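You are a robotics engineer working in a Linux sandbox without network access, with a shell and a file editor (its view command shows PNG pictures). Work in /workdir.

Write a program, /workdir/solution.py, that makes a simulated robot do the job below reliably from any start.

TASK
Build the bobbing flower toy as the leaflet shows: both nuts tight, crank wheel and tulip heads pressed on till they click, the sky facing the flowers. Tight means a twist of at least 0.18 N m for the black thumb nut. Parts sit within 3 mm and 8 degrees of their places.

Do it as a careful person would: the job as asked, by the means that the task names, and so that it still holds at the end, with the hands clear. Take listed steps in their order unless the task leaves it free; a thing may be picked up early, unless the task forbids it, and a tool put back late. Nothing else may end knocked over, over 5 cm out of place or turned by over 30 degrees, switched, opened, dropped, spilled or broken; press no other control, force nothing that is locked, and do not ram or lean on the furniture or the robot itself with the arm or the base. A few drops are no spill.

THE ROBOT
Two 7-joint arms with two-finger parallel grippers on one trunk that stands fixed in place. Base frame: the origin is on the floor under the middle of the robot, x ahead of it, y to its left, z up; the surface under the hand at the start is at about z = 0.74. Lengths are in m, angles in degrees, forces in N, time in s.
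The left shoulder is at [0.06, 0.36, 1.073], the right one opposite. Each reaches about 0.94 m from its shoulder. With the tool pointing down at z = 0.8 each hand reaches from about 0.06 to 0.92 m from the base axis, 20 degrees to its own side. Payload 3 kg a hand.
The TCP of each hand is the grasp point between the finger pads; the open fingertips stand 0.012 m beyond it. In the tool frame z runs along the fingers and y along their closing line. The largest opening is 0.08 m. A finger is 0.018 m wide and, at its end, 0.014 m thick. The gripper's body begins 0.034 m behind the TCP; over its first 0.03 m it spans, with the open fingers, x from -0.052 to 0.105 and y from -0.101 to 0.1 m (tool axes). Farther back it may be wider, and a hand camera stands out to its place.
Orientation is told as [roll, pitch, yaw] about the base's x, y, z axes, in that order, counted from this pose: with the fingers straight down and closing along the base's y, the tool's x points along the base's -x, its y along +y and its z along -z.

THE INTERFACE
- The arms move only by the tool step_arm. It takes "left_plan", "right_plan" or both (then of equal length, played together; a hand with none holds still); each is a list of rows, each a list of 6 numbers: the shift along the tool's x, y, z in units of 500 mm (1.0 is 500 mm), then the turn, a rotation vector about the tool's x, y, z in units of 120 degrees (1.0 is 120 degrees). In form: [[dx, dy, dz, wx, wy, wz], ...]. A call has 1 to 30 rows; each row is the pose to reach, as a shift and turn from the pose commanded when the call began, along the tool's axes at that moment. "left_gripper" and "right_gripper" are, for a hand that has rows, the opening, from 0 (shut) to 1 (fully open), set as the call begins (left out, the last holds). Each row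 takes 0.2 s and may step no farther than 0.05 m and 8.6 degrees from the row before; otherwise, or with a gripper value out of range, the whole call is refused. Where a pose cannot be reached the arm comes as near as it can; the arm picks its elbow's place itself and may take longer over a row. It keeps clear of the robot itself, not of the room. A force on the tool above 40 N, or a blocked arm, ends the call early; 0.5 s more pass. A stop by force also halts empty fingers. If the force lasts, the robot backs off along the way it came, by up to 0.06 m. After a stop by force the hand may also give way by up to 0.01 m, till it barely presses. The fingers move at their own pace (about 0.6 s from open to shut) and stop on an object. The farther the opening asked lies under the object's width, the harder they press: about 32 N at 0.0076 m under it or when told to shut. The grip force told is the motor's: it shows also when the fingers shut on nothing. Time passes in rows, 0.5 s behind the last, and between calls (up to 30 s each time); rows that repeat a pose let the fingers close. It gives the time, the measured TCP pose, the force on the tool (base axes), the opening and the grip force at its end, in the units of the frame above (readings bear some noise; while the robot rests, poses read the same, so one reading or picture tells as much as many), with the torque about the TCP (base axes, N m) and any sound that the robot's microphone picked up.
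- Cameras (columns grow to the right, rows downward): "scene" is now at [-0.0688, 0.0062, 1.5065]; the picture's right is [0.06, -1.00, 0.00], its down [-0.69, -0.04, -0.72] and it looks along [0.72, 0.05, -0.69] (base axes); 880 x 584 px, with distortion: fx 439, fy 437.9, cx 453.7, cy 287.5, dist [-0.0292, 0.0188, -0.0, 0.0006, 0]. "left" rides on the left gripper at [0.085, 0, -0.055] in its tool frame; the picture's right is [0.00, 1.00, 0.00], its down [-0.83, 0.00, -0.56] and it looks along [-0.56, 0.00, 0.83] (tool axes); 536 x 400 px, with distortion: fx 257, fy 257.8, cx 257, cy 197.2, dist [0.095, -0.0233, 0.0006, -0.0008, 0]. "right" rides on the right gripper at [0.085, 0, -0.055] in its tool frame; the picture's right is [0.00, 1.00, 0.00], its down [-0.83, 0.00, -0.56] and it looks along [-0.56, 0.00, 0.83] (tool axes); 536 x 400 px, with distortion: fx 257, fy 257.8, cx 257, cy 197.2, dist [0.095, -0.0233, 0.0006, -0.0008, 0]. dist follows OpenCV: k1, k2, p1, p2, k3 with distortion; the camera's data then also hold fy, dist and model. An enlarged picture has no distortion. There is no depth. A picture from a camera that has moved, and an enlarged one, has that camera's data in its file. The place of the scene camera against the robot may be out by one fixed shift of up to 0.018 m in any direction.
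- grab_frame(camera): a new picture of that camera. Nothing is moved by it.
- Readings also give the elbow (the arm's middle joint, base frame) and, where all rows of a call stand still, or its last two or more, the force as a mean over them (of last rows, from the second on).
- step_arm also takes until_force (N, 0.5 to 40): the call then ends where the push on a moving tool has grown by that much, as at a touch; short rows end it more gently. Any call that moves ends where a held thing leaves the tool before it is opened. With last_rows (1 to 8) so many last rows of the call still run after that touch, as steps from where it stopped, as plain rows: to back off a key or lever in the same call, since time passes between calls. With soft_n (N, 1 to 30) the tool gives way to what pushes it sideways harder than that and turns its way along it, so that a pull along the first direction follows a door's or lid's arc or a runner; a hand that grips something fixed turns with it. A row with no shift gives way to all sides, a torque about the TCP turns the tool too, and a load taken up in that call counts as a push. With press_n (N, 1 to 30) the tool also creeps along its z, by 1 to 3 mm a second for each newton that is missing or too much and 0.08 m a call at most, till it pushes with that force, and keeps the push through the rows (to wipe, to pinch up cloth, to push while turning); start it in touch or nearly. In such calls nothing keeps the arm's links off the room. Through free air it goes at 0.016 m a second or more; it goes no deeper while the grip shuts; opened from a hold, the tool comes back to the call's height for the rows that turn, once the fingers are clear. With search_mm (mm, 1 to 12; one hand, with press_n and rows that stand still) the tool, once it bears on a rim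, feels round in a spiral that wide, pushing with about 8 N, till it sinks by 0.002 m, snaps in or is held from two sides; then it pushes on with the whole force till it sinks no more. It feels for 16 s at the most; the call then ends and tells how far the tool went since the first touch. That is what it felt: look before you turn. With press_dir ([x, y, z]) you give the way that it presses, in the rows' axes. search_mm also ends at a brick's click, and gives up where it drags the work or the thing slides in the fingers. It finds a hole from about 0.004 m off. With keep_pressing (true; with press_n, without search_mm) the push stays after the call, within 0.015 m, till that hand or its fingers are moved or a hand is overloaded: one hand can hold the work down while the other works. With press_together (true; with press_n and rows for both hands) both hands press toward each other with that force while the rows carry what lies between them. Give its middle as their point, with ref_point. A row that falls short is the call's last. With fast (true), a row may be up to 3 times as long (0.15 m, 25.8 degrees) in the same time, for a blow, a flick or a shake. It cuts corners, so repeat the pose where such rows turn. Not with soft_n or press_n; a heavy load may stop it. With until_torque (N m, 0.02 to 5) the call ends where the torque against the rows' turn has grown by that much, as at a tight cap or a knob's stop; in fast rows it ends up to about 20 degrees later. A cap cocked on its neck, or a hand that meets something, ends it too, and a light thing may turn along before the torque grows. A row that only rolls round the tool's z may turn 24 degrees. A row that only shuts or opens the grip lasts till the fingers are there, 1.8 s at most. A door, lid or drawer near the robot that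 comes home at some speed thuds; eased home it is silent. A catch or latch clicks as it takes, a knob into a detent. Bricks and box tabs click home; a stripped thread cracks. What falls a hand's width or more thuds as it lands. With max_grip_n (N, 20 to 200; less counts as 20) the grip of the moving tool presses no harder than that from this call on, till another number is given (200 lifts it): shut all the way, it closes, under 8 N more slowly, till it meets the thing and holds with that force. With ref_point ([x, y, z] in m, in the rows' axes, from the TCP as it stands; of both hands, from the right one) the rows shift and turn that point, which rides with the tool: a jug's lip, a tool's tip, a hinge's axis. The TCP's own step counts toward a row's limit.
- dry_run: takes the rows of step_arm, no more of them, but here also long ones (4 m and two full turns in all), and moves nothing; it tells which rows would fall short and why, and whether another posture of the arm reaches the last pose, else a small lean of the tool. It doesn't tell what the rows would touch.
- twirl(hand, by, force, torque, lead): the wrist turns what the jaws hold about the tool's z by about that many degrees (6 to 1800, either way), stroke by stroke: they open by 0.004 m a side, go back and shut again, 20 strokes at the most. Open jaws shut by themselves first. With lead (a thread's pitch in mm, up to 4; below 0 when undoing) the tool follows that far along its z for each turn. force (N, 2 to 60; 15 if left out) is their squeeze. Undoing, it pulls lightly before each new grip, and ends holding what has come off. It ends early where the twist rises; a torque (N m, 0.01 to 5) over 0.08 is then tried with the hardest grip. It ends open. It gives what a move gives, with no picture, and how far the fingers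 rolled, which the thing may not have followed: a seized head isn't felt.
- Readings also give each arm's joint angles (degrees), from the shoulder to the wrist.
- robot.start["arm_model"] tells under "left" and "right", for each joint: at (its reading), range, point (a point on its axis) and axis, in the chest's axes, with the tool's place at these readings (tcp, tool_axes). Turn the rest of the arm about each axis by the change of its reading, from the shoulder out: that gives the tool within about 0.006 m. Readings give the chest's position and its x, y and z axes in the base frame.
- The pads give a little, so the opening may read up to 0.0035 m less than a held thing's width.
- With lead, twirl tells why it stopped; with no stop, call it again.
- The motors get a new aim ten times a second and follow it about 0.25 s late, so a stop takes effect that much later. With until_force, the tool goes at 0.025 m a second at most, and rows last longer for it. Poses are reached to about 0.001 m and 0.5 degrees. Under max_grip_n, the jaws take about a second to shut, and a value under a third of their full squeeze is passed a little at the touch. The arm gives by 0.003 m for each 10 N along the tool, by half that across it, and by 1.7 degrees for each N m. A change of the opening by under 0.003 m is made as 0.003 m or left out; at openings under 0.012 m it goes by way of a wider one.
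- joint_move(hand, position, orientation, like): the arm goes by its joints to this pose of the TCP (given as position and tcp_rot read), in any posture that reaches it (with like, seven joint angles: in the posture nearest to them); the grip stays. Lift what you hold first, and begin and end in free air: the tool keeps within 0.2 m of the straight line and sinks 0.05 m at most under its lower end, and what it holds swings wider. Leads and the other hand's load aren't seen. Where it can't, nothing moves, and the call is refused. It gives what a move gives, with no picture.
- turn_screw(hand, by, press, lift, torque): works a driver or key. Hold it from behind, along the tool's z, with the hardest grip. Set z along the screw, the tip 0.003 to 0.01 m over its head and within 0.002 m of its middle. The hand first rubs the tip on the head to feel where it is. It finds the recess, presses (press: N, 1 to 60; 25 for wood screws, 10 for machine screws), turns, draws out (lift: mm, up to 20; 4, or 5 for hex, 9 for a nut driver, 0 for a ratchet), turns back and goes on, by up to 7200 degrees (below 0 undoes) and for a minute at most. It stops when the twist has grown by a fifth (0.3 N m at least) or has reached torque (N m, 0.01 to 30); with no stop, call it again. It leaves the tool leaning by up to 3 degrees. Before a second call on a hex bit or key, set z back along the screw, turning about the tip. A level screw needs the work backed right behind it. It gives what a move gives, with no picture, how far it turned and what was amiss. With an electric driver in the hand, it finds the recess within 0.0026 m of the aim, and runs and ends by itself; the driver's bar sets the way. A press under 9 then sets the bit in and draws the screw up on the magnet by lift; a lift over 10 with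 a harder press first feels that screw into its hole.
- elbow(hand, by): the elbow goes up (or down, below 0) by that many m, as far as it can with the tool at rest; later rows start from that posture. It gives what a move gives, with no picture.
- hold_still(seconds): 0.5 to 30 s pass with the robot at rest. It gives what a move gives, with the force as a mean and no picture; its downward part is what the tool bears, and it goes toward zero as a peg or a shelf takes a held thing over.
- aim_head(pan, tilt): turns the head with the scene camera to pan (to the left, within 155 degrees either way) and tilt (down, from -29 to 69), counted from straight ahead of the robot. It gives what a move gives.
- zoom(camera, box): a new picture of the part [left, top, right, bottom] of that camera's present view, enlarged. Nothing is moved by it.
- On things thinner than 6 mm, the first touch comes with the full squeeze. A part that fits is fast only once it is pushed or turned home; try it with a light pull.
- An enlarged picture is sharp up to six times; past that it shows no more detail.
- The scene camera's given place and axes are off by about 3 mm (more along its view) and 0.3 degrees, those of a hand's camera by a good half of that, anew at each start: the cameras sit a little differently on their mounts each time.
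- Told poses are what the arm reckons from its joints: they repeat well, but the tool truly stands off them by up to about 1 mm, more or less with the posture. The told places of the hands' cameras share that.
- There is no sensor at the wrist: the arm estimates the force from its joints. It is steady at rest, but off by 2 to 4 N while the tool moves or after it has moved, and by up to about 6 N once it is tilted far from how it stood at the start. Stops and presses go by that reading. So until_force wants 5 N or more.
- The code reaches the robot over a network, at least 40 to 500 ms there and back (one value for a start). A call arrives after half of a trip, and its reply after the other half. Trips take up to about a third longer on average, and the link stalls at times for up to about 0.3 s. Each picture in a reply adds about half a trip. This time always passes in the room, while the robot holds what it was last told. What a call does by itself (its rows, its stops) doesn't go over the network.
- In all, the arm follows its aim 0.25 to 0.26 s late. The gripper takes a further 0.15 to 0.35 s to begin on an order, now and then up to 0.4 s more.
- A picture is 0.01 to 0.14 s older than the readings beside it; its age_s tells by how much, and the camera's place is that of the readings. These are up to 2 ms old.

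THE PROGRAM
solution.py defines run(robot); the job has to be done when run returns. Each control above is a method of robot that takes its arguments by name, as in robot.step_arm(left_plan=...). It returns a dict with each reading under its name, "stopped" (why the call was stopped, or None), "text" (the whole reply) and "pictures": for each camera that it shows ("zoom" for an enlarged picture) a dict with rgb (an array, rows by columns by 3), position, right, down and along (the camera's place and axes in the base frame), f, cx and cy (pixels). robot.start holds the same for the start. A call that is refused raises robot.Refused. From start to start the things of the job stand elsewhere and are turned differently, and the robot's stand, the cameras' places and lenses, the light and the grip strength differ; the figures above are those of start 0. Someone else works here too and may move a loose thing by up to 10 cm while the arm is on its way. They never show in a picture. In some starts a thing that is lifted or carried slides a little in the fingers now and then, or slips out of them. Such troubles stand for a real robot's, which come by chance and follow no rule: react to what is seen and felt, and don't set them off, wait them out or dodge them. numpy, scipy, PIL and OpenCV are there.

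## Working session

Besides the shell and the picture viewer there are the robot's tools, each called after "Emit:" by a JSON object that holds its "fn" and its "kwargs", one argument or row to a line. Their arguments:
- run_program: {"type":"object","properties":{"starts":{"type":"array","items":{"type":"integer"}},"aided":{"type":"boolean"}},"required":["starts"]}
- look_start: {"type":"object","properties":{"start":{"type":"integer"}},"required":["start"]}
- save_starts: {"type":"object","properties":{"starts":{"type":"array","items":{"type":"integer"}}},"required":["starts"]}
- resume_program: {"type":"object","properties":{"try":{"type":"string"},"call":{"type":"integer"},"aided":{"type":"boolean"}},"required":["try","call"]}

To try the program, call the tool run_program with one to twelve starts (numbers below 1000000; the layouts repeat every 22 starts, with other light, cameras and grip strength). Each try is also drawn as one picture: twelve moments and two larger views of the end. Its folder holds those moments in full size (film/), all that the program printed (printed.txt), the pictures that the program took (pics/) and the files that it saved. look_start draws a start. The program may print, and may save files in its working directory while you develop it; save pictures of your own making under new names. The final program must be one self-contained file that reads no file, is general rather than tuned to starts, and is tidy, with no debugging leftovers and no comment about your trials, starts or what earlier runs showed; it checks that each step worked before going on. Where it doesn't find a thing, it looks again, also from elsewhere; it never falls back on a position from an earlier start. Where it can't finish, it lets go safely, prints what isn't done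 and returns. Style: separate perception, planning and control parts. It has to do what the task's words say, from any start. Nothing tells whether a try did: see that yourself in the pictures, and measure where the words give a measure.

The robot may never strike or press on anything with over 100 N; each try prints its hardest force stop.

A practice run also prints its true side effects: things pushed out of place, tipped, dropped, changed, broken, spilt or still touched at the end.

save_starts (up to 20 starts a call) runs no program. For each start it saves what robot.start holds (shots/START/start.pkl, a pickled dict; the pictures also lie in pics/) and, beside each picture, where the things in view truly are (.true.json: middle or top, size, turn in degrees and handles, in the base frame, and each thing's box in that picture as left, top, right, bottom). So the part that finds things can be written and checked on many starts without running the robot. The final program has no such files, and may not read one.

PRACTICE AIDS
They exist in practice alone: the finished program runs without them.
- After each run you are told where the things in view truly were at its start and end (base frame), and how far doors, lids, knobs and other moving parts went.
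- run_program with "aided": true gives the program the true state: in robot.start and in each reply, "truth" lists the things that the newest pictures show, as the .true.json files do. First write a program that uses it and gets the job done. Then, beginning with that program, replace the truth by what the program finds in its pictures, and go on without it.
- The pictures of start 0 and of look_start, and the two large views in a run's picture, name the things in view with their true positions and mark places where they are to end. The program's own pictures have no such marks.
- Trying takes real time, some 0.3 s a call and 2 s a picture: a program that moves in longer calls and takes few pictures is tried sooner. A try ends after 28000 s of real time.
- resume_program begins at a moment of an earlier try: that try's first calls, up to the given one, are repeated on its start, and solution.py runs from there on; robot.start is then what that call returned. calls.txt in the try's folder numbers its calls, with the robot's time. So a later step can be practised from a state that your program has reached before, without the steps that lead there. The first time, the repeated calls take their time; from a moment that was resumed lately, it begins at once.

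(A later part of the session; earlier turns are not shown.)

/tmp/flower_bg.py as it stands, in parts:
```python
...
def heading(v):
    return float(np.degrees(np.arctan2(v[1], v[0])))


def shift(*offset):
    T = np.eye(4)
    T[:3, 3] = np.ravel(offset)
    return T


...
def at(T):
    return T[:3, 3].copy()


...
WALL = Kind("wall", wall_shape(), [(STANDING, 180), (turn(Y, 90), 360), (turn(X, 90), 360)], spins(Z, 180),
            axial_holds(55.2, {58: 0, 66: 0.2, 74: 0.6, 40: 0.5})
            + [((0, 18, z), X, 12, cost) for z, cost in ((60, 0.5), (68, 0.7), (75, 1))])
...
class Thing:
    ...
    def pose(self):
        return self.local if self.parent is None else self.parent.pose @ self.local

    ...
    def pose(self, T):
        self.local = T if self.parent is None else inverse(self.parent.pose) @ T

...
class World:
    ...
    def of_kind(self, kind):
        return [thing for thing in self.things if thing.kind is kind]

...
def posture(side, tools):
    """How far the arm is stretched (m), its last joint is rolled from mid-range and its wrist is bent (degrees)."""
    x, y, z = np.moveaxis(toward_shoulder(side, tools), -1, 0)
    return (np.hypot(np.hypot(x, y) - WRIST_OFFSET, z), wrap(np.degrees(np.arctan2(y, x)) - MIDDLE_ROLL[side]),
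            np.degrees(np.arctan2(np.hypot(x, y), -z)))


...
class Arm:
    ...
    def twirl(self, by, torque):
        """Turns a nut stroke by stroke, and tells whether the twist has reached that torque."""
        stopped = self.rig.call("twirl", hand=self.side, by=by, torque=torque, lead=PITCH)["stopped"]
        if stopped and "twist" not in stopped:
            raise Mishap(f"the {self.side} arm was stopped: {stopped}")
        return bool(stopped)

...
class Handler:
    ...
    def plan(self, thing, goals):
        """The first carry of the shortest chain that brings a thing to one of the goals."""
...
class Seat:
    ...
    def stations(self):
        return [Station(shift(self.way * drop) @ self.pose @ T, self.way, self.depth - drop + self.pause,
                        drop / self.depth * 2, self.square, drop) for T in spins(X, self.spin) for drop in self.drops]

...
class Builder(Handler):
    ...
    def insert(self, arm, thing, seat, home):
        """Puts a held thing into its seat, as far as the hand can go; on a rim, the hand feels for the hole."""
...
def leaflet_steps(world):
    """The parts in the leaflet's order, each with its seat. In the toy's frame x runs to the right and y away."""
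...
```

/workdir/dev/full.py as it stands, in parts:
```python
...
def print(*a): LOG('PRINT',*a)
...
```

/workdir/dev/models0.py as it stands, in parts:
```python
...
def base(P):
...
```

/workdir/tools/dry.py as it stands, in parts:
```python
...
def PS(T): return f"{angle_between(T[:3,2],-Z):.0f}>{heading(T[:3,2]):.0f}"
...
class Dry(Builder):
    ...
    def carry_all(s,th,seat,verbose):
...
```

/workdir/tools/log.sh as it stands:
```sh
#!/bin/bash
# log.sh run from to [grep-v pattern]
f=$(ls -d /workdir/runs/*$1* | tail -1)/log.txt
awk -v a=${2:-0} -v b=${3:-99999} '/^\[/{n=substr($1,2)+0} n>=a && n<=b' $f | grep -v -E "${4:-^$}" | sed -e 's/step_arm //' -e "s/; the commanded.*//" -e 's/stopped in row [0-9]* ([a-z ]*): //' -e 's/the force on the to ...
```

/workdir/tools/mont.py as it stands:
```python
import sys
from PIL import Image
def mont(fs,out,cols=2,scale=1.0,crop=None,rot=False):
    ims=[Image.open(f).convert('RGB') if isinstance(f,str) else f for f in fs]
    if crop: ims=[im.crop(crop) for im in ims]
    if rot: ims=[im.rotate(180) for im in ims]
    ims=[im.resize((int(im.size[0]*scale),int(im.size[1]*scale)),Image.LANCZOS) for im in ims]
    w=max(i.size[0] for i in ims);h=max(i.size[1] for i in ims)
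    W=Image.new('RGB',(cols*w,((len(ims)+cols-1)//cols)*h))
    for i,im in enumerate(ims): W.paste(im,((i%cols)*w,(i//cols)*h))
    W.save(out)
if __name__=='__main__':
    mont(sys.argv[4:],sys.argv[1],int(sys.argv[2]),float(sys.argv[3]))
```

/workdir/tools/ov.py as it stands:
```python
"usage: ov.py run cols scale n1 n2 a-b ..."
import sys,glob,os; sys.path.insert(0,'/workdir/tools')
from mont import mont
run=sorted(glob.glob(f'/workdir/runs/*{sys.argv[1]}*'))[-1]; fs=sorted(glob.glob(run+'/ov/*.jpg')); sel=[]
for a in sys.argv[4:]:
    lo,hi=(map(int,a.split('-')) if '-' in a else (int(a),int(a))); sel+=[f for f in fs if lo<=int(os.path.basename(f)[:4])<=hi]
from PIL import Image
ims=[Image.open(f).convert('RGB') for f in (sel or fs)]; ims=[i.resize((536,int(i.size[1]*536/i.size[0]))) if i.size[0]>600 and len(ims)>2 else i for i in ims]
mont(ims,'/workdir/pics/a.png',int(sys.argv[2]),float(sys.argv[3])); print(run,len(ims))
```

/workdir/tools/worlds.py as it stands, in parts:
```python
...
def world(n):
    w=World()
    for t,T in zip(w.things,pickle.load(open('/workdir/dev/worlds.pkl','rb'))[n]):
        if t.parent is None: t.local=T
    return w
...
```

```bash
cd /workdir && python tools/ov.py 045_start211 3 .8 123-125 234 239 242 && cp pics/a.png pics/b.png; W=250 tools/log.sh 045_start211 113 125 | grep -E "fit|step|right|left"; W=200 tools/log.sh 045_start211 232 234 | head
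```

```text
/workdir/runs/045_start211 4
[113] left 3 {} [546.4 76.7 768.7] yaw -92 lean 0>178 F [ 1.2 0.3 -0.9] o 55.7 
[114] left 19 {} [766.5 33.3 913.8] yaw -97 lean 0>38 F [-0.4 -0.8 -2. ] o 55.7 (J, [29, 54, -7, 59, 6, 67, -74]) 
[115] fit [115] deck s0.94 n236 d[-0.1 -0.1 -0.1 -0.2 0. 0.4] {}
[116] left 6 {until_force: 8} [767.1 34.1 878.6] yaw -97 lean 0>-161 F [ 0.3 1.9 -0.9] o 55.7 
[116] eyes_on left
[117] right 24 {right_gripper: 1.0} [ 623.9 -111.8 979.8] yaw 45 lean 6>43 F [0.2 0.2 0.8] o 80.0 (J, [10, 15, 14, 115, -2, 45, -20]) 
[117] -> eyes_on [left, right] 4.1s
[117] measure left deck
[119] fit [118, 119] deck s0.65 n404 d[-0. -0.1 -0.1 -0.1 -0. 0.4] {right: [-0.5, -0.7, 0.3]}
[119] fit [118, 119] deck s0.66 n404 d[-0.1 -0.1 -0.1 -0.1 -0. 0.4] {right: [-0.3, -0.6, 0.2]}
[119] fit [118, 119] deck s0.11 n306 d[-0.4 0. -0.2 0.9 -0.5 0.2] {right: [1.0, -0.9, -0.4]}
[119] fit [118, 119] deck s0.08 n310 d[-1.4 -0.3 -0.9 -0. -0.7 0.5] {right: [1.2, 0.9, 1.5]}
[119] fit [118, 119] deck s0.10 n332 d[-2.1 0.1 -1.1 -0.7 -0.8 1.2] {right: [0.5, -1.0, -0.5]}
[119] fit [118, 119] deck s0.66 n404 d[-0.1 -0.1 -0.1 -0.1 -0. 0.4] {right: [-0.3, -0.5, 0.2]}
[119] fit [118, 119] deck s0.11 n264 d[ 1.1 -0.2 -0.5 0.2 0.3 -0.1] {right: [-0.2, -0.2, -0.8]}
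[119] fit [118, 119] deck s0.41 n371 d[-0.5 0. 1. -0.1 -1.7 0.4] {right: [-0.6, -0.5, 0.3]}
[119] fit [118, 119] deck s0.09 n344 d[-2.4 -0.1 -1.3 -0. 0.9 0.6] {right: [1.9, -0.2, 1.5]}
[119] fit [118, 119] deck s0.11 n329 d[-1.4 -0.1 -1.4 -0.1 -0. 1.3] {right: [0.5, 0.3, 0.9]}
[119] fit [118, 119] deck s0.12 n344 d[-1.3 -0.1 -1.5 -0.4 0.4 0.1] {right: [0.6, -0.2, 0.6]}
[119] fit [118, 119] deck s0.12 n369 d[-1.8 -0.1 -0.9 0.1 -0.2 -0.3] {}
[119] fit [118, 119] deck s0.13 n384 d[-1.8 -0. -0.3 -0.5 0.4 0.1] {}
[119] fit [118, 119] deck s0.26 n435 d[-1.7 0. 0.5 -0.9 6.7 -0.2] {right: [0.4, -0.9, -0.9]}
[119] fit [118, 119] deck s0.65 n407 d[-0.1 -0.1 -0.1 -0.1 3.5 0.4] {right: [-0.5, -0.7, 0.3]}
[119] fit [118, 119] deck s0.65 n404 d[-0.1 -0.1 -0.1 -0.1 -3.5 0.4] {right: [-0.4, -0.6, 0.3]}
[119] fit [118, 119] deck s0.24 n300 d[ 0.9 -0.1 -0.6 0.1 0.9 0.2] {right: [-0.3, -0.0, -0.1]}
[119] fit [118, 119] deck s0.19 n248 d[ 1.7 -0.1 -0.8 0.1 -0.5 0.5] {right: [0.3, 0.4, -0.5]}
[119] fit [118, 119] deck s0.16 n243 d[ 2. -0. -0.6 -0.5 -2.2 1.2] {right: [-0.4, -0.4, -0.8]}
[119] fit [118, 119] deck s0.11 n206 d[ 1.2 -0.3 -0.8 -0.1 0.9 -0.5] {}
[119] fit [118, 119] deck s0.14 n292 d[ 1.8 -0.1 0.5 -0.1 1.8 -0.5] {right: [-0.8, -0.1, -0.9]}
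[119] fit [118, 119] deck s0.10 n166 d[ 0.5 -0. -0.9 0.1 -1.4 -0.2] {right: [0.2, -0.4, -0.6]}
[119] fit [118, 119] grp s0.89 n126 d[-2.3 -1.3 0.3 0. -0.1 0. ] {right: [0.3, 0.1, -0.6]}
[119] fit [118, 119] deck s0.64 n405 d[-0. -0. 0.1 0. -0. 0. ] | grp s0.90 n126 d[-0.1 -0.1 0.4 0. -0. -0. ] {}
[120] left 4 {until_force: 8} [764.2 32.7 876.2] yaw -97 lean 1>155 F [ 1.4 -0.5 -1. ] o 55.7 
[120] insert left deck
[121] left 24 {until_force: 7} [763.8 32.4 846.4] yaw -97 lean 1>91 F [ 2.1 -1.7 3.4] o 55.7 
[121] withdraw left base
[122] left 1 {left_gripper: 0.971} [763.9 32.6 845.2] yaw -97 lean 0>83 F [ 1.7 -0.6 -0.1] o 77.8 
[123] left 10 {} [764.2 32.7 900.5] yaw -97 lean 0>83 F [ 1. -1. -0.7] o 77.8 
[125] fit [124, 125] grp s0.82 n205 d[ 0.1 0.7 0.1 -0.1 -0.1 0. ] {left: [-0.1, -0.3, 0.2], right: [0.0, 0.1, -0.5]}
[125] fit [124, 125] deck s0.08 n474 d[ 0.6 -1.6 -0.9 0.5 -0.6 0.1] {left: [-0.4, 0.7, 0.0], right: [0.1, 0.2, 0.2]}
[125] fit [124, 125] deck s0.14 n493 d[ 0.5 1.8 2.2 1.4 -2.3 -1.4] {right: [-0.1, -1.2, -0.6]}
[125] fit [124, 125] deck s0.14 n496 d[-0.6 1. 1.3 0.6 1. 0.6] | grp s0.82 n185 d[ 0.1 -0.3 0. 0. 0. -0. ] {left: [0.0, -0.3, 0.2], right: [0.2, -0.1, -0.6]}
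[232] right 3 {} [ 634.3 -152.9 771.1] yaw -3 lean 0>163 F [ 0.1 0.9 -2.2] o 26.2 
[232] carry
[233] right 24 {} [729.8 -27.7 916.1] yaw 91 lean 0>-108 F [-1. 0.4 -0.6] o 26.2 (J, [4, 51, 34, 72, -29, 66, -51]) 
[234] fit [234] nut s0.48 n161 d[-0. 0.1 -0.1 -0. -0.4 -0.4] {}
[234] fit [234] nut s0.49 n163 d[-0.1 0.1 -0. -0. -0.6 -0.4] {}
[234] fit [234] nut s0.34 n76 d[-0. 0.1 -2.7 0.5 2.1 -0.6] {}
[234] fit [234] nut s0.27 n188 d[ 1.3 -0.1 -0.1 1.2 -1.6 -0.7] {}
[234] fit [234] nut s0.48 n107 d[ 2.3 0.3 -0.3 -0.4 -5. -0.3] {}
[234] fit [234] nut s0.12 n194 d[ 1.7 0.5 1.2 -0. 1.9 -0.2] {}
[234] fit [234] nut s0.34 n117 d[ 4.4 0.3 -0.2 -0.1 -3.3 -0.3] {}
```

View /workdir/pics/b.png

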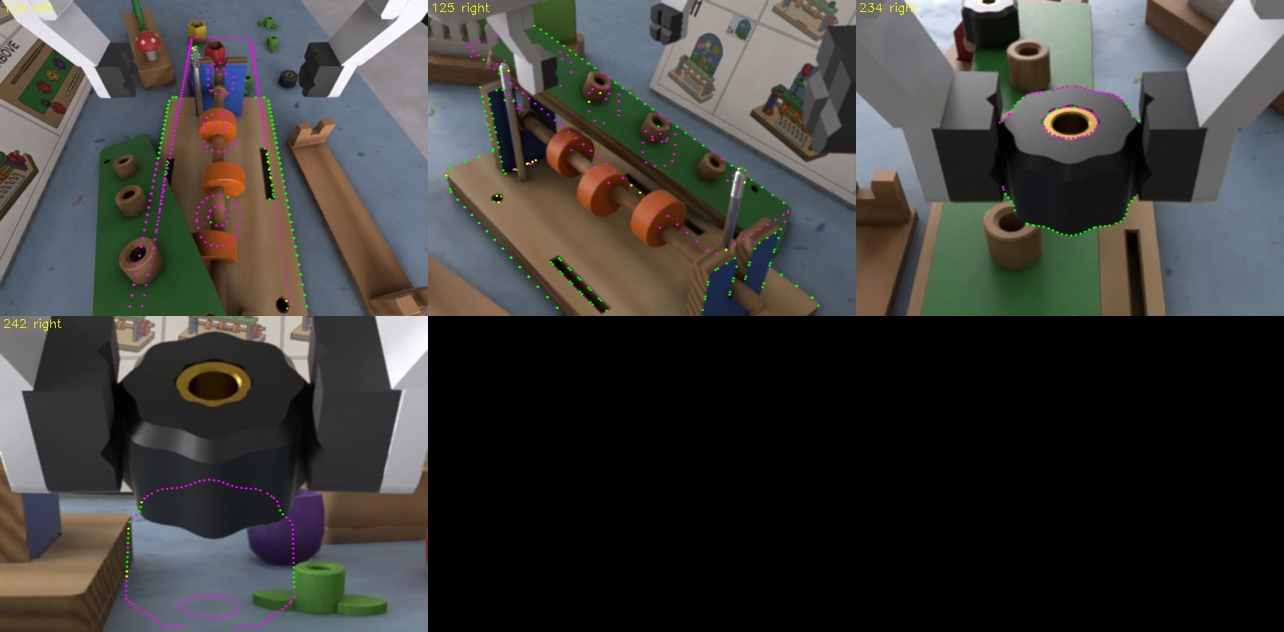

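```bash
cd /workdir && python tools/ov.py 045_start211 3 .8 115 118 119 && cp pics/a.png pics/b.png; python - <<'E'
from PIL import Image
import glob,sys
sys.path.insert(0,'tools')
from mont import mont
ims=[Image.open('pics/b.png').convert('RGB')]
mont([Image.open(f'runs/045_start211/ov/{n:04d}.jpg') for n in (115,118,119)]+[Image.open(f'runs/045_start212/ov/{n:04d}.jpg') for n in (202,203,223)],'pics/b.png',3,.9)
E
```

```text
/workdir/runs/045_start211 3
```

View /workdir/pics/b.png

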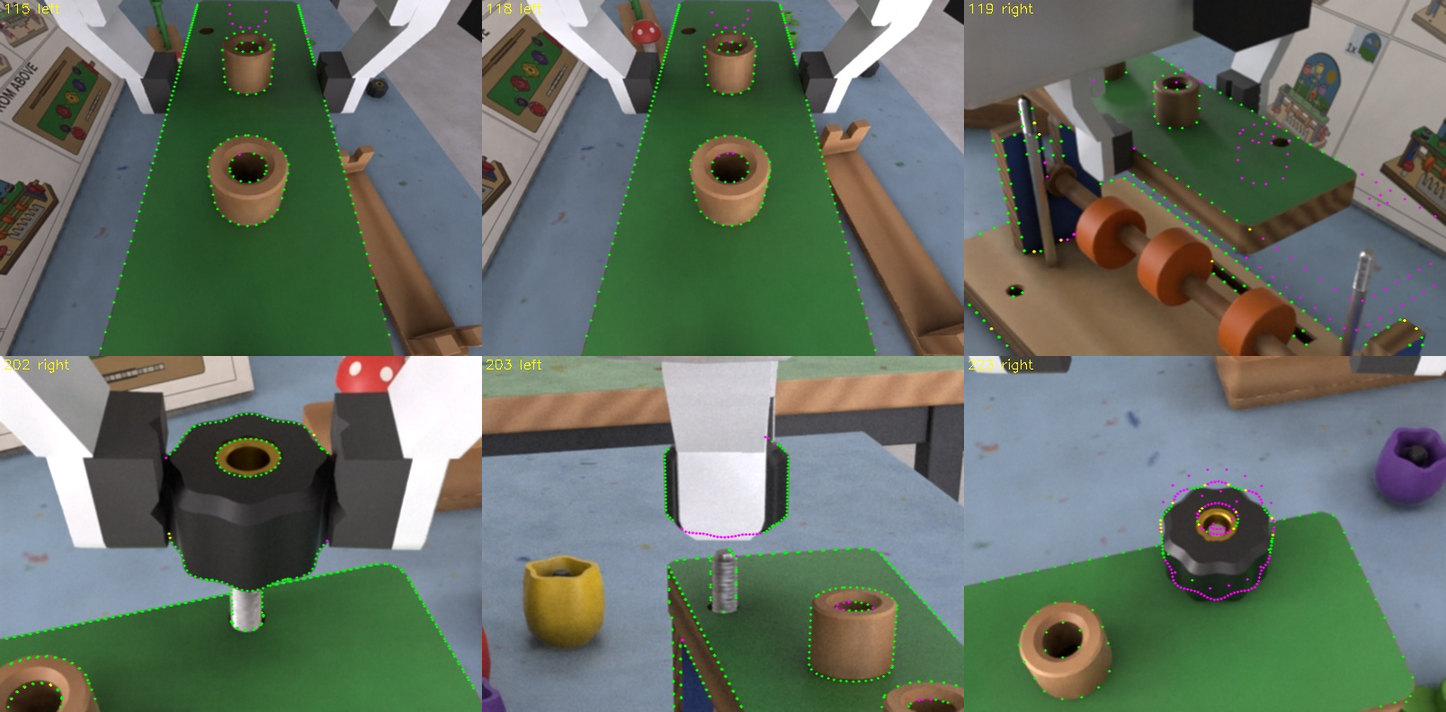

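```bash
cd /workdir && for r in runs/0[2-4]*; do [ -f $r/log.txt ] && grep -B3 -m3 "slipped out" $r/log.txt | grep -E "step_arm" | tail -1 | sed "s|^|$r |" | cut -c1-170; done; echo; W=200 tools/log.sh 045_start209 50 73 "fit \[" | head -50; W=220 tools/log.sh 045_start206 238 241 "fit \[" | head -12
```

```text
runs/035_start0 [436 133s]   step_arm left 25 {} [ 569.1 -161.2  849. ] yaw -100 lean 0>-100 F [-2.  -0.2  0. ] o 0.0 ('J', [31, 49, 19, 81, -18, 53, -45]) STOP stopped i
runs/040_start0 [584 61s]   step_arm left 27 {} [629.2  14.8 931. ] yaw -112 lean 41>1 F [-1.9 -0.4 -1.2] o 0.0 ('J', [10, 25, 23, 115, -84, 28, -11]) STOP stopped in row
runs/042_start204 [24 39s]   step_arm left 20 {} [800.3 188.3 871. ] yaw -83 lean 15>-83 F [-1.7 -1.1  1. ] o 44.2 ('J', [16, 50, -8, 75, 26, 54, -87]) STOP stopped in ro
runs/045_start209 [57 148s]   step_arm left 27 {} [739.5 -89.7 926.6] yaw -8 lean 15>-8 F [-0.3 -1.3  1.2] o 0.0 ('J', [52, 56, -28, 64, 20, 52, 19]) STOP stopped in row 

[51] left 1 {} [605. 323.9 857.3] yaw -36 lean 17>-34 F [-0.2 -0.1 2.1] o 34.6 
[52] left 7 {until_force: 8} [614.1 317.8 814.4] yaw -36 lean 17>-34 F [-0.8 -1.1 1.3] o 34.6 
[54] left 4 {until_force: 8} [614.3 316.6 815.4] yaw -35 lean 16>-36 F [ 0.3 -1. 0.9] o 34.6 
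[55] left 1 {left_gripper: 0.0} [614.4 316.7 815.4] yaw -35 lean 16>-36 F [ 0.4 -0.7 0.8] o 11.9 
[56] left 6 {} [614.6 317. 850.1] yaw -35 lean 16>-36 F [ 0.2 -0.9 -0.9] o 11.9 
[56] carry
[57] left 27 {} [739.5 -89.7 926.6] yaw -8 lean 15>-8 F [-0.3 -1.3 1.2] o 0.0 (J, [52, 56, -28, 64, 20, 52, 19]) STOP the held thing left the tool
[57] KEYS [(heard, thud)]
[57] TEXT heard: thud | the held thing left the tool
[57] !! carry the wall slipped out of the fingers
[57] !! install the wall slipped out of the fingers
[57] PRINT Trouble: the wall slipped out of the fingers.
[57] recover
[57] survey
[58] left 21 {left_gripper: 1.0} [ 509. 345. 1000.] yaw -20 lean 5>-8 F [ 1. -2.8 1.6] o 79.7 (J, [47, -19, -45, 146, -19, 44, -4]) 
[59] left 13 {} [ 399.9 550.6 1000.4] yaw -25 lean 0>91 F [ 1. -1.9 0.1] o 79.7 
[60] joint_move left 0 {position: [0.4, 0.55, 1.0], orientation: [0.0, 0.0, -25.0], like: [-22, -25, -8, 152, -4, 53, -51]} [399.4 550.2 999.9] yaw -25 lean 0>-115 F [-0.2 -1.5 2.3] o 79.7 (J, [-18, -
[61] install wall
[61] misfit wall out -23.0 beside 87.7 askew 89.3
[61] plan wall
[61] give_room wall
[61] slide base
[61] grips_on base
[61] -> grips_on 
 pick left [792.8 134.8 819.9] yaw -98 lean 15>-98 open 77 back [ 2. 14. 53.] cost 0.0 in-part [-115. -0. 80.]
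 place left [764.8 166.1 819.9] yaw -89 lean 15>-89 open 77 back [-0. 14. 53.] cost 0.0 in-part [-115. 0. 80.] 0.7s
[62] left 18 {left_gripper: 0.965} [732.1 211.4 999.4] yaw -87 lean 12>-99 F [-1.1 1.5 1.2] o 76.9 (J, [5, 28, 6, 90, 11, 62, -82]) 
[63] left 12 {} [795.2 149. 873.4] yaw -99 lean 15>-97 F [-0.2 0.2 2. ] o 76.9 
[65] left 1 {} [793.4 146.3 863.2] yaw -98 lean 15>-99 F [0.5 0.8 1.7] o 76.9 
[66] left 7 {until_force: 8} [790. 134.5 818.8] yaw -98 lean 15>-100 F [ 0.3 -0.7 2.4] o 76.9 
[68] left 4 {until_force: 8} [791.2 134.4 820. ] yaw -98 lean 15>-100 F [-0.9 0. 1.4] o 76.9 
[69] left 1 {left_gripper: 0.0} [791.2 134.4 820. ] yaw -98 lean 15>-100 F [-1.1 0.2 1.4] o 55.6 
[70] left 10 {} [765. 165.4 820.4] yaw -90 lean 15>-89 F [-0.6 -2.9 1.2] o 55.6 
[70] withdraw left
[71] left 1 {left_gripper: 0.965} [765.2 166.2 820.4] yaw -90 lean 15>-89 F [-1. -0.3 1.4] o 77.6 
[72] left 10 {} [764.7 180.1 873.5] yaw -90 lean 15>-89 F [ 0. -0.2 -1. ] o 77.6 
[73] !! plan no hand can bring the wall to its place
[73] !! install no hand can bring the wall to its place
[73] PRINT Trouble: no hand can bring the wall to its place.
[73] recover
[73] survey
[239] right 4 {until_force: 8} [ 720. -126.1 804.3] yaw 87 lean 30>87 F [-0.2 -1.7 -0.5] o 47.7 
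[239] steady left
[239] grips_on base left
[239] -> grips_on 
 pick left [728.1 31.7 838. ] yaw -93 lean 0>-153 open 78 back [ 0. 0. 55.] cost 0.0 in-part [ 0. 0. 98.]
 place left [728.1 31.7 838. ] yaw -93 lean 0>-153 open 78 back [ 0. 0. 55.] cost 0.0 in-part [ 0. 0. 98.] 0.8s
[240] left 30 {left_gripper: 0.971} [ 566.5 -66.5 1024.1] yaw -15 lean 18>-15 F [ 2. 1.3 -0.3] o 79.8 (J, [6, 19, 38, 110, -30, 42, 46]) 
[240] TEXT left hand out of reach, approached as far as the arm can: row 7 (row 7: the arm would meet the other arm; short by 0.029 m and 0.0 degrees)
[241] !! steady was refused: row 1 steps farther than a row can; nothing moved
[241] !! install was refused: row 1 steps farther than a row can; nothing moved
[241] PRINT Trouble: was refused: row 1 steps farther than a row can; nothing moved.
[241] recover
```

```bash
cd /workdir && python - <<'E'
from PIL import Image
import glob,sys
sys.path.insert(0,'tools')
from mont import mont
mont([Image.open(f'runs/045_start{s}/ov/{n:04d}.jpg').resize((536,400)) for s,n in ((209,69),(209,72),(206,366),(208,305),(208,304),(208,385),(208,384),(208,439)) if glob.glob(f'runs/045_start{s}/ov/{n:04d}.jpg')],'pics/b.png',3,.9)
E
ls runs/045_start209/ov | tr '\n' ' '
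```

```text
0002.jpg 0005.jpg 0007.jpg 0008.jpg 0011.jpg 0013.jpg 0016.jpg 0018.jpg 0021.jpg 0025.jpg 0029.jpg 0030.jpg 0035.jpg 0036.jpg 0040.jpg 0043.jpg 0048.jpg 0050.jpg 0053.jpg 0061.jpg 0064.jpg 0067.jpg 0073.jpg 0076.jpg 0079.jpg 0082.jpg 0087.jpg 0090.jpg 0093.jpg 0096.jpg 0101.jpg 0103.jpg 0105.jpg 0108.jpg 0113.jpg 0116.jpg 0119.jpg 0122.jpg 0127.jpg 0129.jpg 0131.jpg 0134.jpg 0139.jpg 0141.jpg 0142.jpg 
```

View /workdir/pics/b.png

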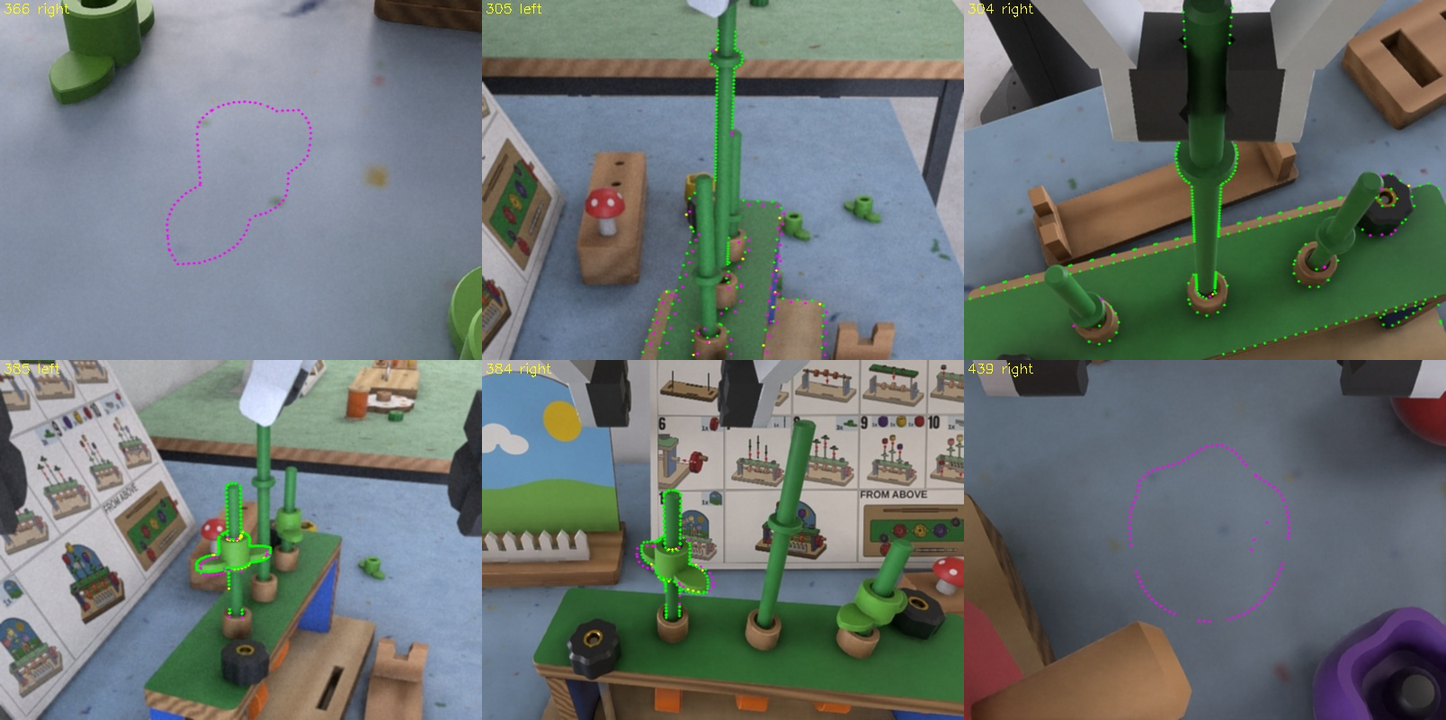

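```bash
cd /workdir && cat tools/worlds.py dev/res.py; cat > /tmp/t205.py <<'E'
import sys; sys.path.insert(0,'/workdir/tools')
from dry import *
w=world(7); print(at(w.base.pose),heading(w.base.pose[:3,0]),at(w.leaflet.pose),[ (at(t.pose).round(3)) for t in w.of_kind(WALL)])
b=Dry(w); b.on=True
th,seat=next(leaflet_steps(w)); print(b.carry_all(th,seat,True)[0])
for dx in (.002,.004,.008):
    w=world(7); w.base.pose=shift(dx,0,0)@w.base.pose; b=Dry(w); b.on=True; th,seat=next(leaflet_steps(w)); 
    try: a,c=b.plan(th,seat.stations()); print(dx,a.side,PS(c.tool),c.cost,posture(c.side,c.tool))
    except Mishap as e: print(dx,e)
E
OMP_NUM_THREADS=1 python /tmp/t205.py
```

```text
"Builds World poses of all 22 layouts from the saved truth (tulips and leaflet from the start picture)."
import sys,pickle,json; sys.path.insert(0,'/workdir/dev')
from flower import *
def make(n):
    st=pickle.load(open(f'/workdir/shots/{n}/start.pkl','rb')); p=st['pictures']['scene']; TR={}
    for c in('scene','left','right'):
        for t in json.load(open(f'/workdir/shots/{n}/pics/000_{c}.true.json'))['things']:
            if not any(np.allclose(t['centre'],u['centre']) for u in TR.get(t['name'],[])): TR.setdefault(t['name'],[]).append(t)
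    w=World(); P=lambda t,yaw=None:shift(*t['centre'][:2],TABLE)@turn(Z,t['yaw'] if yaw is None else yaw)
    K=np.array([[p['f'],0,p['cx']],[0,p.get('fy',p['f']),p['cy']],[0,0,1]]); K2=np.array([[2*p['f'],0,2*p['cx']],[0,2*p['f'],2*p['cy']],[0,0,1]])
    m=cv2.initUndistortRectifyMap(K,np.array(p['dist']),None,K2,(1760,1168),cv2.CV_32FC1); q=dict(rgb=cv2.remap(p['rgb'],*m,cv2.INTER_CUBIC),f=K2[0,0],cx=K2[0,2],cy=K2[1,2])
    v=View(q,'scene',Sensor(p).told,.015,[],None); px=v.project(grid(steps(.53,.95,.015),steps(-.55,.55,.015),[TABLE]))[0]; v.palette=Palette(v.colours(px[v.shows(px)][None])[0])
    w.base.pose=P(TR['crank toy base'][0]); w.of_kind(DECK)[0].pose=P(TR['green deck'][0])
    g=search(DECK.shape,DECK.rests[:1],[v],(at(w.of_kind(DECK)[0].pose),(.03,.03)),[],(10,10,.01,.1,.1,10),(-110,-70)); v.slack=1e-4
    g=search(DECK.shape,DECK.rests[:1],[v],(at(w.of_kind(DECK)[0].pose),(.03,.03)),[],(10,10,.01,.1,.1,10),(-110,-70)); v.origin+=at(w.of_kind(DECK)[0].pose)-at(g.pose)
    c=TR['camshaft'][0]; w.racks[0].pose=P(c,c['yaw']-180)@at_mm(-7,0,0)
    W=max(TR['blue side wall'],key=lambda t:t['centre'][1]); w.racks[1].pose=P(W)@at_mm(59 if len(TR['blue side wall'])>1 else 30,0,0)
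    w.racks[2].pose=P(TR['sky board'][0])@at_mm(0,-35,0)
    for name,u in(('red toadstool',-69),('long green stem',-23),('short green stem',23),('medium green stem',69)):
        if name in TR: w.racks[3].pose=P(TR[name][0])@at_mm(-u,0,0)
    for k,name in((NUT,'black thumb nut'),(LEAF,'leaf pair')):
        for th,t in zip(w.of_kind(k),TR.get(name,[])): th.pose=P(t)
    for th in w.things:
        if not th.known and th.parent is None:
            g=search(th.shape,th.kind.rests[:1],[v],WORK_AREA,w.placed(),FLAT,(-110,-70) if th is w.leaflet else None)
            if g and g.support>.35: th.pose=g.pose
    print(n,[t.kind.name for t in w.things if not t.known],flush=True)
    return [t.local if t.parent is None else None for t in w.things]
def world(n):
    w=World()
    for t,T in zip(w.things,pickle.load(open('/workdir/dev/worlds.pkl','rb'))[n]):
        if t.parent is None: t.local=T
    return w
if __name__=='__main__': pickle.dump({n:make(n) for n in range(22)},open('/workdir/dev/worlds.pkl','wb'))
# resume hook (after full): finds the checkpoint that matches robot.start
import glob
def matching(robot):
    st=robot.start
    for f in sorted(glob.glob('/workdir/runs/*/cp_*.pkl'),reverse=True):
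        if int(f.split('/')[-2][:3])<42: continue
        r=pickle.load(open(f,'rb'))['readings']
        if 'time' in st and abs(r['time']-st['time'])<.3 and all(norm(np.subtract(r[k],st[k]))<.001 for k in('left_position','right_position')): return f
    return FALLBACK
FALLBACK=None; LAST=99
def run(robot):
    global leaflet_steps
    f=matching(robot); b=restore(robot,f); D.done=done=int(f.split('cp_i')[1][:-4]); LOG('RESUME',f)
    S=list(leaflet_steps(b.world))[done:LAST]; leaflet_steps=lambda w:S; b.prepare=lambda:None
    try: left=b.build()
    except Exception: LOG(traceback.format_exc()); left=['CRASH']
    flush(); LOG('END',left); _print(left,D.n,'calls',round(time.time()-D.t0),'s real',b.rig.readings['time'],'s robot')
[0.815 0.05  0.74 ] -98.0 [ 1.00589396 -0.0719124   0.74099207] [array([0.6  , 0.372, 0.748]), array([0.622, 0.318, 0.748])]
wall 15>112 0.0 0.476 15>-98 0.0 0.706 [0.0, 0.0, 66.0]
L
0.002 left 15>-98 0.0 (np.float64(0.707517128419662), np.float64(136.31483802234328), np.float64(85.68738276814868))
0.004 no hand can bring the wall to its place
0.008 no hand can bring the wall to its place
```

```bash
cd /workdir && sed -n 205,213p runs/045_start212/calls.txt | cut -c1-200; cat > solution.py <<'E'
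import numpy as np
def run(robot):
    def P(tag,r): print(tag,r.get('stopped'),np.round(r['right_position'],4),np.round(r['right_tcp_rot']),r['right_opening'],r['right_gripper_force'],np.round(r['right_moment'],2),r.get('heard'),[l for l in r['text'].split('\n') if 'rolled' in l or 'strokes' in l])
    P('start',robot.start)
    P('f60 .27',robot.twirl(hand='right',by=120,torque=.27,force=60,lead=1))
    P('f60 .27',robot.twirl(hand='right',by=120,torque=.27,force=60,lead=1))
    P('shut',robot.step_arm(right_plan=[[0]*6],right_gripper=0))
    for k in range(5): P('roll',robot.step_arm(right_plan=[[0,0,0,0,0,3/120]]*3))
E
```

```text
205 659.0 s step_arm
206 720.8 s twirl
207 782.9 s twirl
208 818.6 s twirl
209 837.0 s twirl
210 868.4 s twirl
211 886.5 s twirl
212 911.5 s twirl
213 912.9 s step_arm
```

Emit:
{"fn": "resume_program", "kwargs": {
  "try": "045_start212",
  "call": 208
}}

```text
start 212: the program ran to its end; ended at 853 s after 8 calls; force stops 0; side effects: toy nut1 is still touched; picture: runs/046_start212/film.png
truly, at the start (base frame, m): crank toy base middle [0.795, 0.068, 0.798], turned -101.0 degrees; blue side wall middle [0.603, 0.365, 0.791], turned -89.0 degrees; blue side wall middle [0.604, 0.307, 0.791], turned -89.0 degrees; camshaft middle [0.663, 0.043, 0.773], turned 100.0 degrees; green deck middle [0.579, 0.036, 0.753], turned -99.0 degrees; medium green stem middle [0.889, -0.292, 0.809], turned -99.0 degrees; leaf pair middle [0.698, -0.145, 0.747], turned -111.0 degrees; long green stem middle [0.903, -0.201, 0.821], turned -99.0 degrees; leaf pair middle [0.629, -0.264, 0.747], turned -82.0 degrees; short green stem middle [0.896, -0.247, 0.798], turned -99.0 degrees; leaf pair middle [0.804, -0.317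, 0.747], turned -98.0 degrees; red toadstool middle [0.91, -0.156, 0.784], turned -99.0 degrees; white fence middle [0.811, 0.393, 0.775], turned -100.0 degrees; sky board middle [0.872, 0.382, 0.852], turned -100.0 degrees; black thumb nut middle [0.738, -0.226, 0.748], turned -63.0 degrees; black thumb nut middle [0.619, -0.205, 0.748], turned -83.0 degrees
truly, at the end (base frame, m): crank toy base middle [0.729, 0.043, 0.798], turned -94.0 degrees; blue side wall middle [0.738, 0.157, 0.789], turned -94.0 degrees; blue side wall middle [0.72, -0.072, 0.789], turned -94.0 degrees; camshaft middle [0.728, 0.036, 0.801], turned -4.0 degrees; green deck middle [0.729, 0.042, 0.845], turned -94.0 degrees; medium green stem middle [0.889, -0.292, 0.809], turned -99.0 degrees; leaf pair middle [0.698, -0.145, 0.747], turned -111.0 degrees; long green stem middle [0.903, -0.201, 0.821], turned -99.0 degrees; leaf pair middle [0.629, -0.264, 0.747], turned -82.0 degrees; short green stem middle [0.896, -0.247, 0.798], turned -99.0 degrees; leaf pair middle [0.804, -0.317, 0.747], turned -98.0 degrees; red toadstool middle [0.91, -0.156, 0.784], turned -99.0 degrees; white fence middle [0.811, 0.393, 0.775], turned -100.0 degrees; sky board middle [0.872, 0.382, 0.852], turned -100.0 degrees; black thumb nut middle [0.716, 0.136, 0.852], turned -139.0 degrees; black thumb nut middle [0.742, -0.051, 0.852], turned 178.0 degrees
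start the twist at the wrist rose to the torque asked for [ 0.7425 -0.0508  0.8582] [-1. -2. 54.] 0.041 0.1 [ 0.1  -0.13  0.04] None ['fingers rolled: 261.0', 'strokes: 4']
f60 .27 the twist at the wrist rose to the torque asked for [ 0.7428 -0.051   0.8581] [-0. -2. 37.] 0.0406 0.0 [0.16 0.01 0.09] None ['fingers rolled: 2.0', 'strokes: 2']
f60 .27 the twist at the wrist rose to the torque asked for [ 0.7426 -0.0511  0.8584] [ 0. -2. 35.] 0.0406 0.0 [ 0.06  0.11 -0.03] None ['fingers rolled: 1.0', 'strokes: 2']
shut None [ 0.7424 -0.0508  0.8584] [ 0. -2. 35.] 0.0259 28.0 [0.32 0.27 0.14] None []
roll None [ 0.7423 -0.0509  0.8584] [ 0. -2. 33.] 0.0259 27.8 [0.19 0.27 0.11] None []
roll None [ 0.7422 -0.0509  0.8584] [ 0. -2. 30.] 0.0257 27.5 [0.47 0.16 0.43] None []
roll None [ 0.7423 -0.0508  0.8584] [ 0. -2. 27.] 0.0256 28.7 [-0.21  0.03  0.33] None []
roll None [ 0.7422 -0.0508  0.8583] [ 0. -2. 24.] 0.0259 28.0 [0.21 0.14 0.17] None []
roll None [ 0.742  -0.0509  0.8583] [ 0. -2. 21.] 0.0259 27.6 [0.12 0.27 0.28] None []
```

```bash
cd /workdir && cat > solution.py <<'E'
import numpy as np
def run(robot):
    def T(tag):
        r=robot.grab_frame(camera='right'); t=r.get('truth')
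        t=t.get('things',t) if isinstance(t,dict) else t
        print(tag,[{k:v for k,v in x.items() if k not in('box','size')} for x in t if 'nut' in x['name'] and x['centre'][1]<0])
    def P(tag,r): print(tag,r.get('stopped'),np.round(r['right_tcp_rot']),r['right_opening'],np.round(r['right_moment'],2),r.get('heard'),[l for l in r['text'].split('\n') if 'rolled' in l or 'strokes' in l])
    T('start')
    P('f60 .2',robot.twirl(hand='right',by=120,torque=.2,force=60,lead=1)); T('')
    P('f60 .27',robot.twirl(hand='right',by=120,torque=.27,force=60,lead=1)); T('')
    P('f60 .27',robot.twirl(hand='right',by=120,torque=.27,force=60,lead=1)); T('')
    P('f60 .35',robot.twirl(hand='right',by=120,torque=.35,force=60,lead=1)); T('')
    P('f60 .45',robot.twirl(hand='right',by=60,torque=.45,force=60,lead=1)); T('')
E
```

```text
(no output)
```

Emit:
{"fn": "resume_program", "kwargs": {
  "try": "045_start212",
  "call": 208,
  "aided": true
}}

```text
start 212: the program ran to its end; ended at 891 s after 11 calls; force stops 0; side effects: none; picture: runs/047_start212/film.png
truly, at the start (base frame, m): crank toy base middle [0.795, 0.068, 0.798], turned -101.0 degrees; blue side wall middle [0.603, 0.365, 0.791], turned -89.0 degrees; blue side wall middle [0.604, 0.307, 0.791], turned -89.0 degrees; camshaft middle [0.663, 0.043, 0.773], turned 100.0 degrees; green deck middle [0.579, 0.036, 0.753], turned -99.0 degrees; medium green stem middle [0.889, -0.292, 0.809], turned -99.0 degrees; leaf pair middle [0.698, -0.145, 0.747], turned -111.0 degrees; long green stem middle [0.903, -0.201, 0.821], turned -99.0 degrees; leaf pair middle [0.629, -0.264, 0.747], turned -82.0 degrees; short green stem middle [0.896, -0.247, 0.798], turned -99.0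 degrees; leaf pair middle [0.804, -0.317, 0.747], turned -98.0 degrees; red toadstool middle [0.91, -0.156, 0.784], turned -99.0 degrees; white fence middle [0.811, 0.393, 0.775], turned -100.0 degrees; sky board middle [0.872, 0.382, 0.852], turned -100.0 degrees; black thumb nut middle [0.738, -0.226, 0.748], turned -63.0 degrees; black thumb nut middle [0.619, -0.205, 0.748], turned -83.0 degrees
truly, at the end (base frame, m): crank toy base middle [0.729, 0.046, 0.798], turned -98.0 degrees; blue side wall middle [0.745, 0.16, 0.789], turned -98.0 degrees; blue side wall middle [0.714, -0.068, 0.789], turned -98.0 degrees; camshaft middle [0.728, 0.04, 0.801], turned -8.0 degrees; green deck middle [0.729, 0.046, 0.845], turned -98.0 degrees; medium green stem middle [0.889, -0.292, 0.809], turned -99.0 degrees; leaf pair middle [0.698, -0.145, 0.747], turned -111.0 degrees; long green stem middle [0.903, -0.201, 0.821], turned -99.0 degrees; leaf pair middle [0.629, -0.264, 0.747], turned -82.0 degrees; short green stem middle [0.896, -0.247, 0.798], turned -99.0 degrees; leaf pair middle [0.804, -0.317, 0.747], turned -98.0 degrees; red toadstool middle [0.91, -0.156, 0.784], turned -99.0 degrees; white fence middle [0.811, 0.393, 0.775], turned -100.0 degrees; sky board middle [0.872, 0.382, 0.852], turned -100.0 degrees; black thumb nut middle [0.722, 0.14, 0.852], turned -142.0 degrees; black thumb nut middle [0.737, -0.048, 0.852], turned 149.0 degrees
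start [{'name': 'black thumb nut', 'centre': [0.742, -0.051, 0.852], 'yaw': -155.0, 'tilt': 0, 'foot_top_z': [0.844, 0.86]}]
f60 .2 the twist at the wrist rose to the torque asked for [-0. -2. 48.] 0.0408 [ 0.15 -0.07  0.14] None ['fingers rolled: 2.0', 'strokes: 2']
 [{'name': 'black thumb nut', 'centre': [0.742, -0.051, 0.852], 'yaw': -163.0, 'tilt': 0, 'foot_top_z': [0.844, 0.86]}]
f60 .27 the twist at the wrist rose to the torque asked for [ 0. -2. 32.] 0.0407 [0.01 0.01 0.08] None ['fingers rolled: 11.0', 'strokes: 2']
 [{'name': 'black thumb nut', 'centre': [0.742, -0.051, 0.852], 'yaw': 180.0, 'tilt': 0, 'foot_top_z': [0.844, 0.86]}]
f60 .27 the twist at the wrist rose to the torque asked for [ 0. -2. 31.] 0.0408 [0.28 0.07 0.19] None ['fingers rolled: 1.0', 'strokes: 2']
 [{'name': 'black thumb nut', 'centre': [0.742, -0.051, 0.852], 'yaw': 179.0, 'tilt': 0, 'foot_top_z': [0.844, 0.86]}]
f60 .35 the twist at the wrist rose to the torque asked for [  0.  -1. -31.] 0.0401 [0.28 0.06 0.15] None ['fingers rolled: 63.0', 'strokes: 3']
 [{'name': 'black thumb nut', 'centre': [0.737, -0.049, 0.852], 'yaw': 149.0, 'tilt': 0, 'foot_top_z': [0.844, 0.86]}]
f60 .45 the twist at the wrist rose to the torque asked for [  0.  -1. -65.] 0.0409 [-0.03  0.05  0.05] None ['fingers rolled: 35.0', 'strokes: 2']
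 [{'name': 'black thumb nut', 'centre': [0.737, -0.048, 0.852], 'yaw': 149.0, 'tilt': 0, 'foot_top_z': [0.844, 0.86]}]
```

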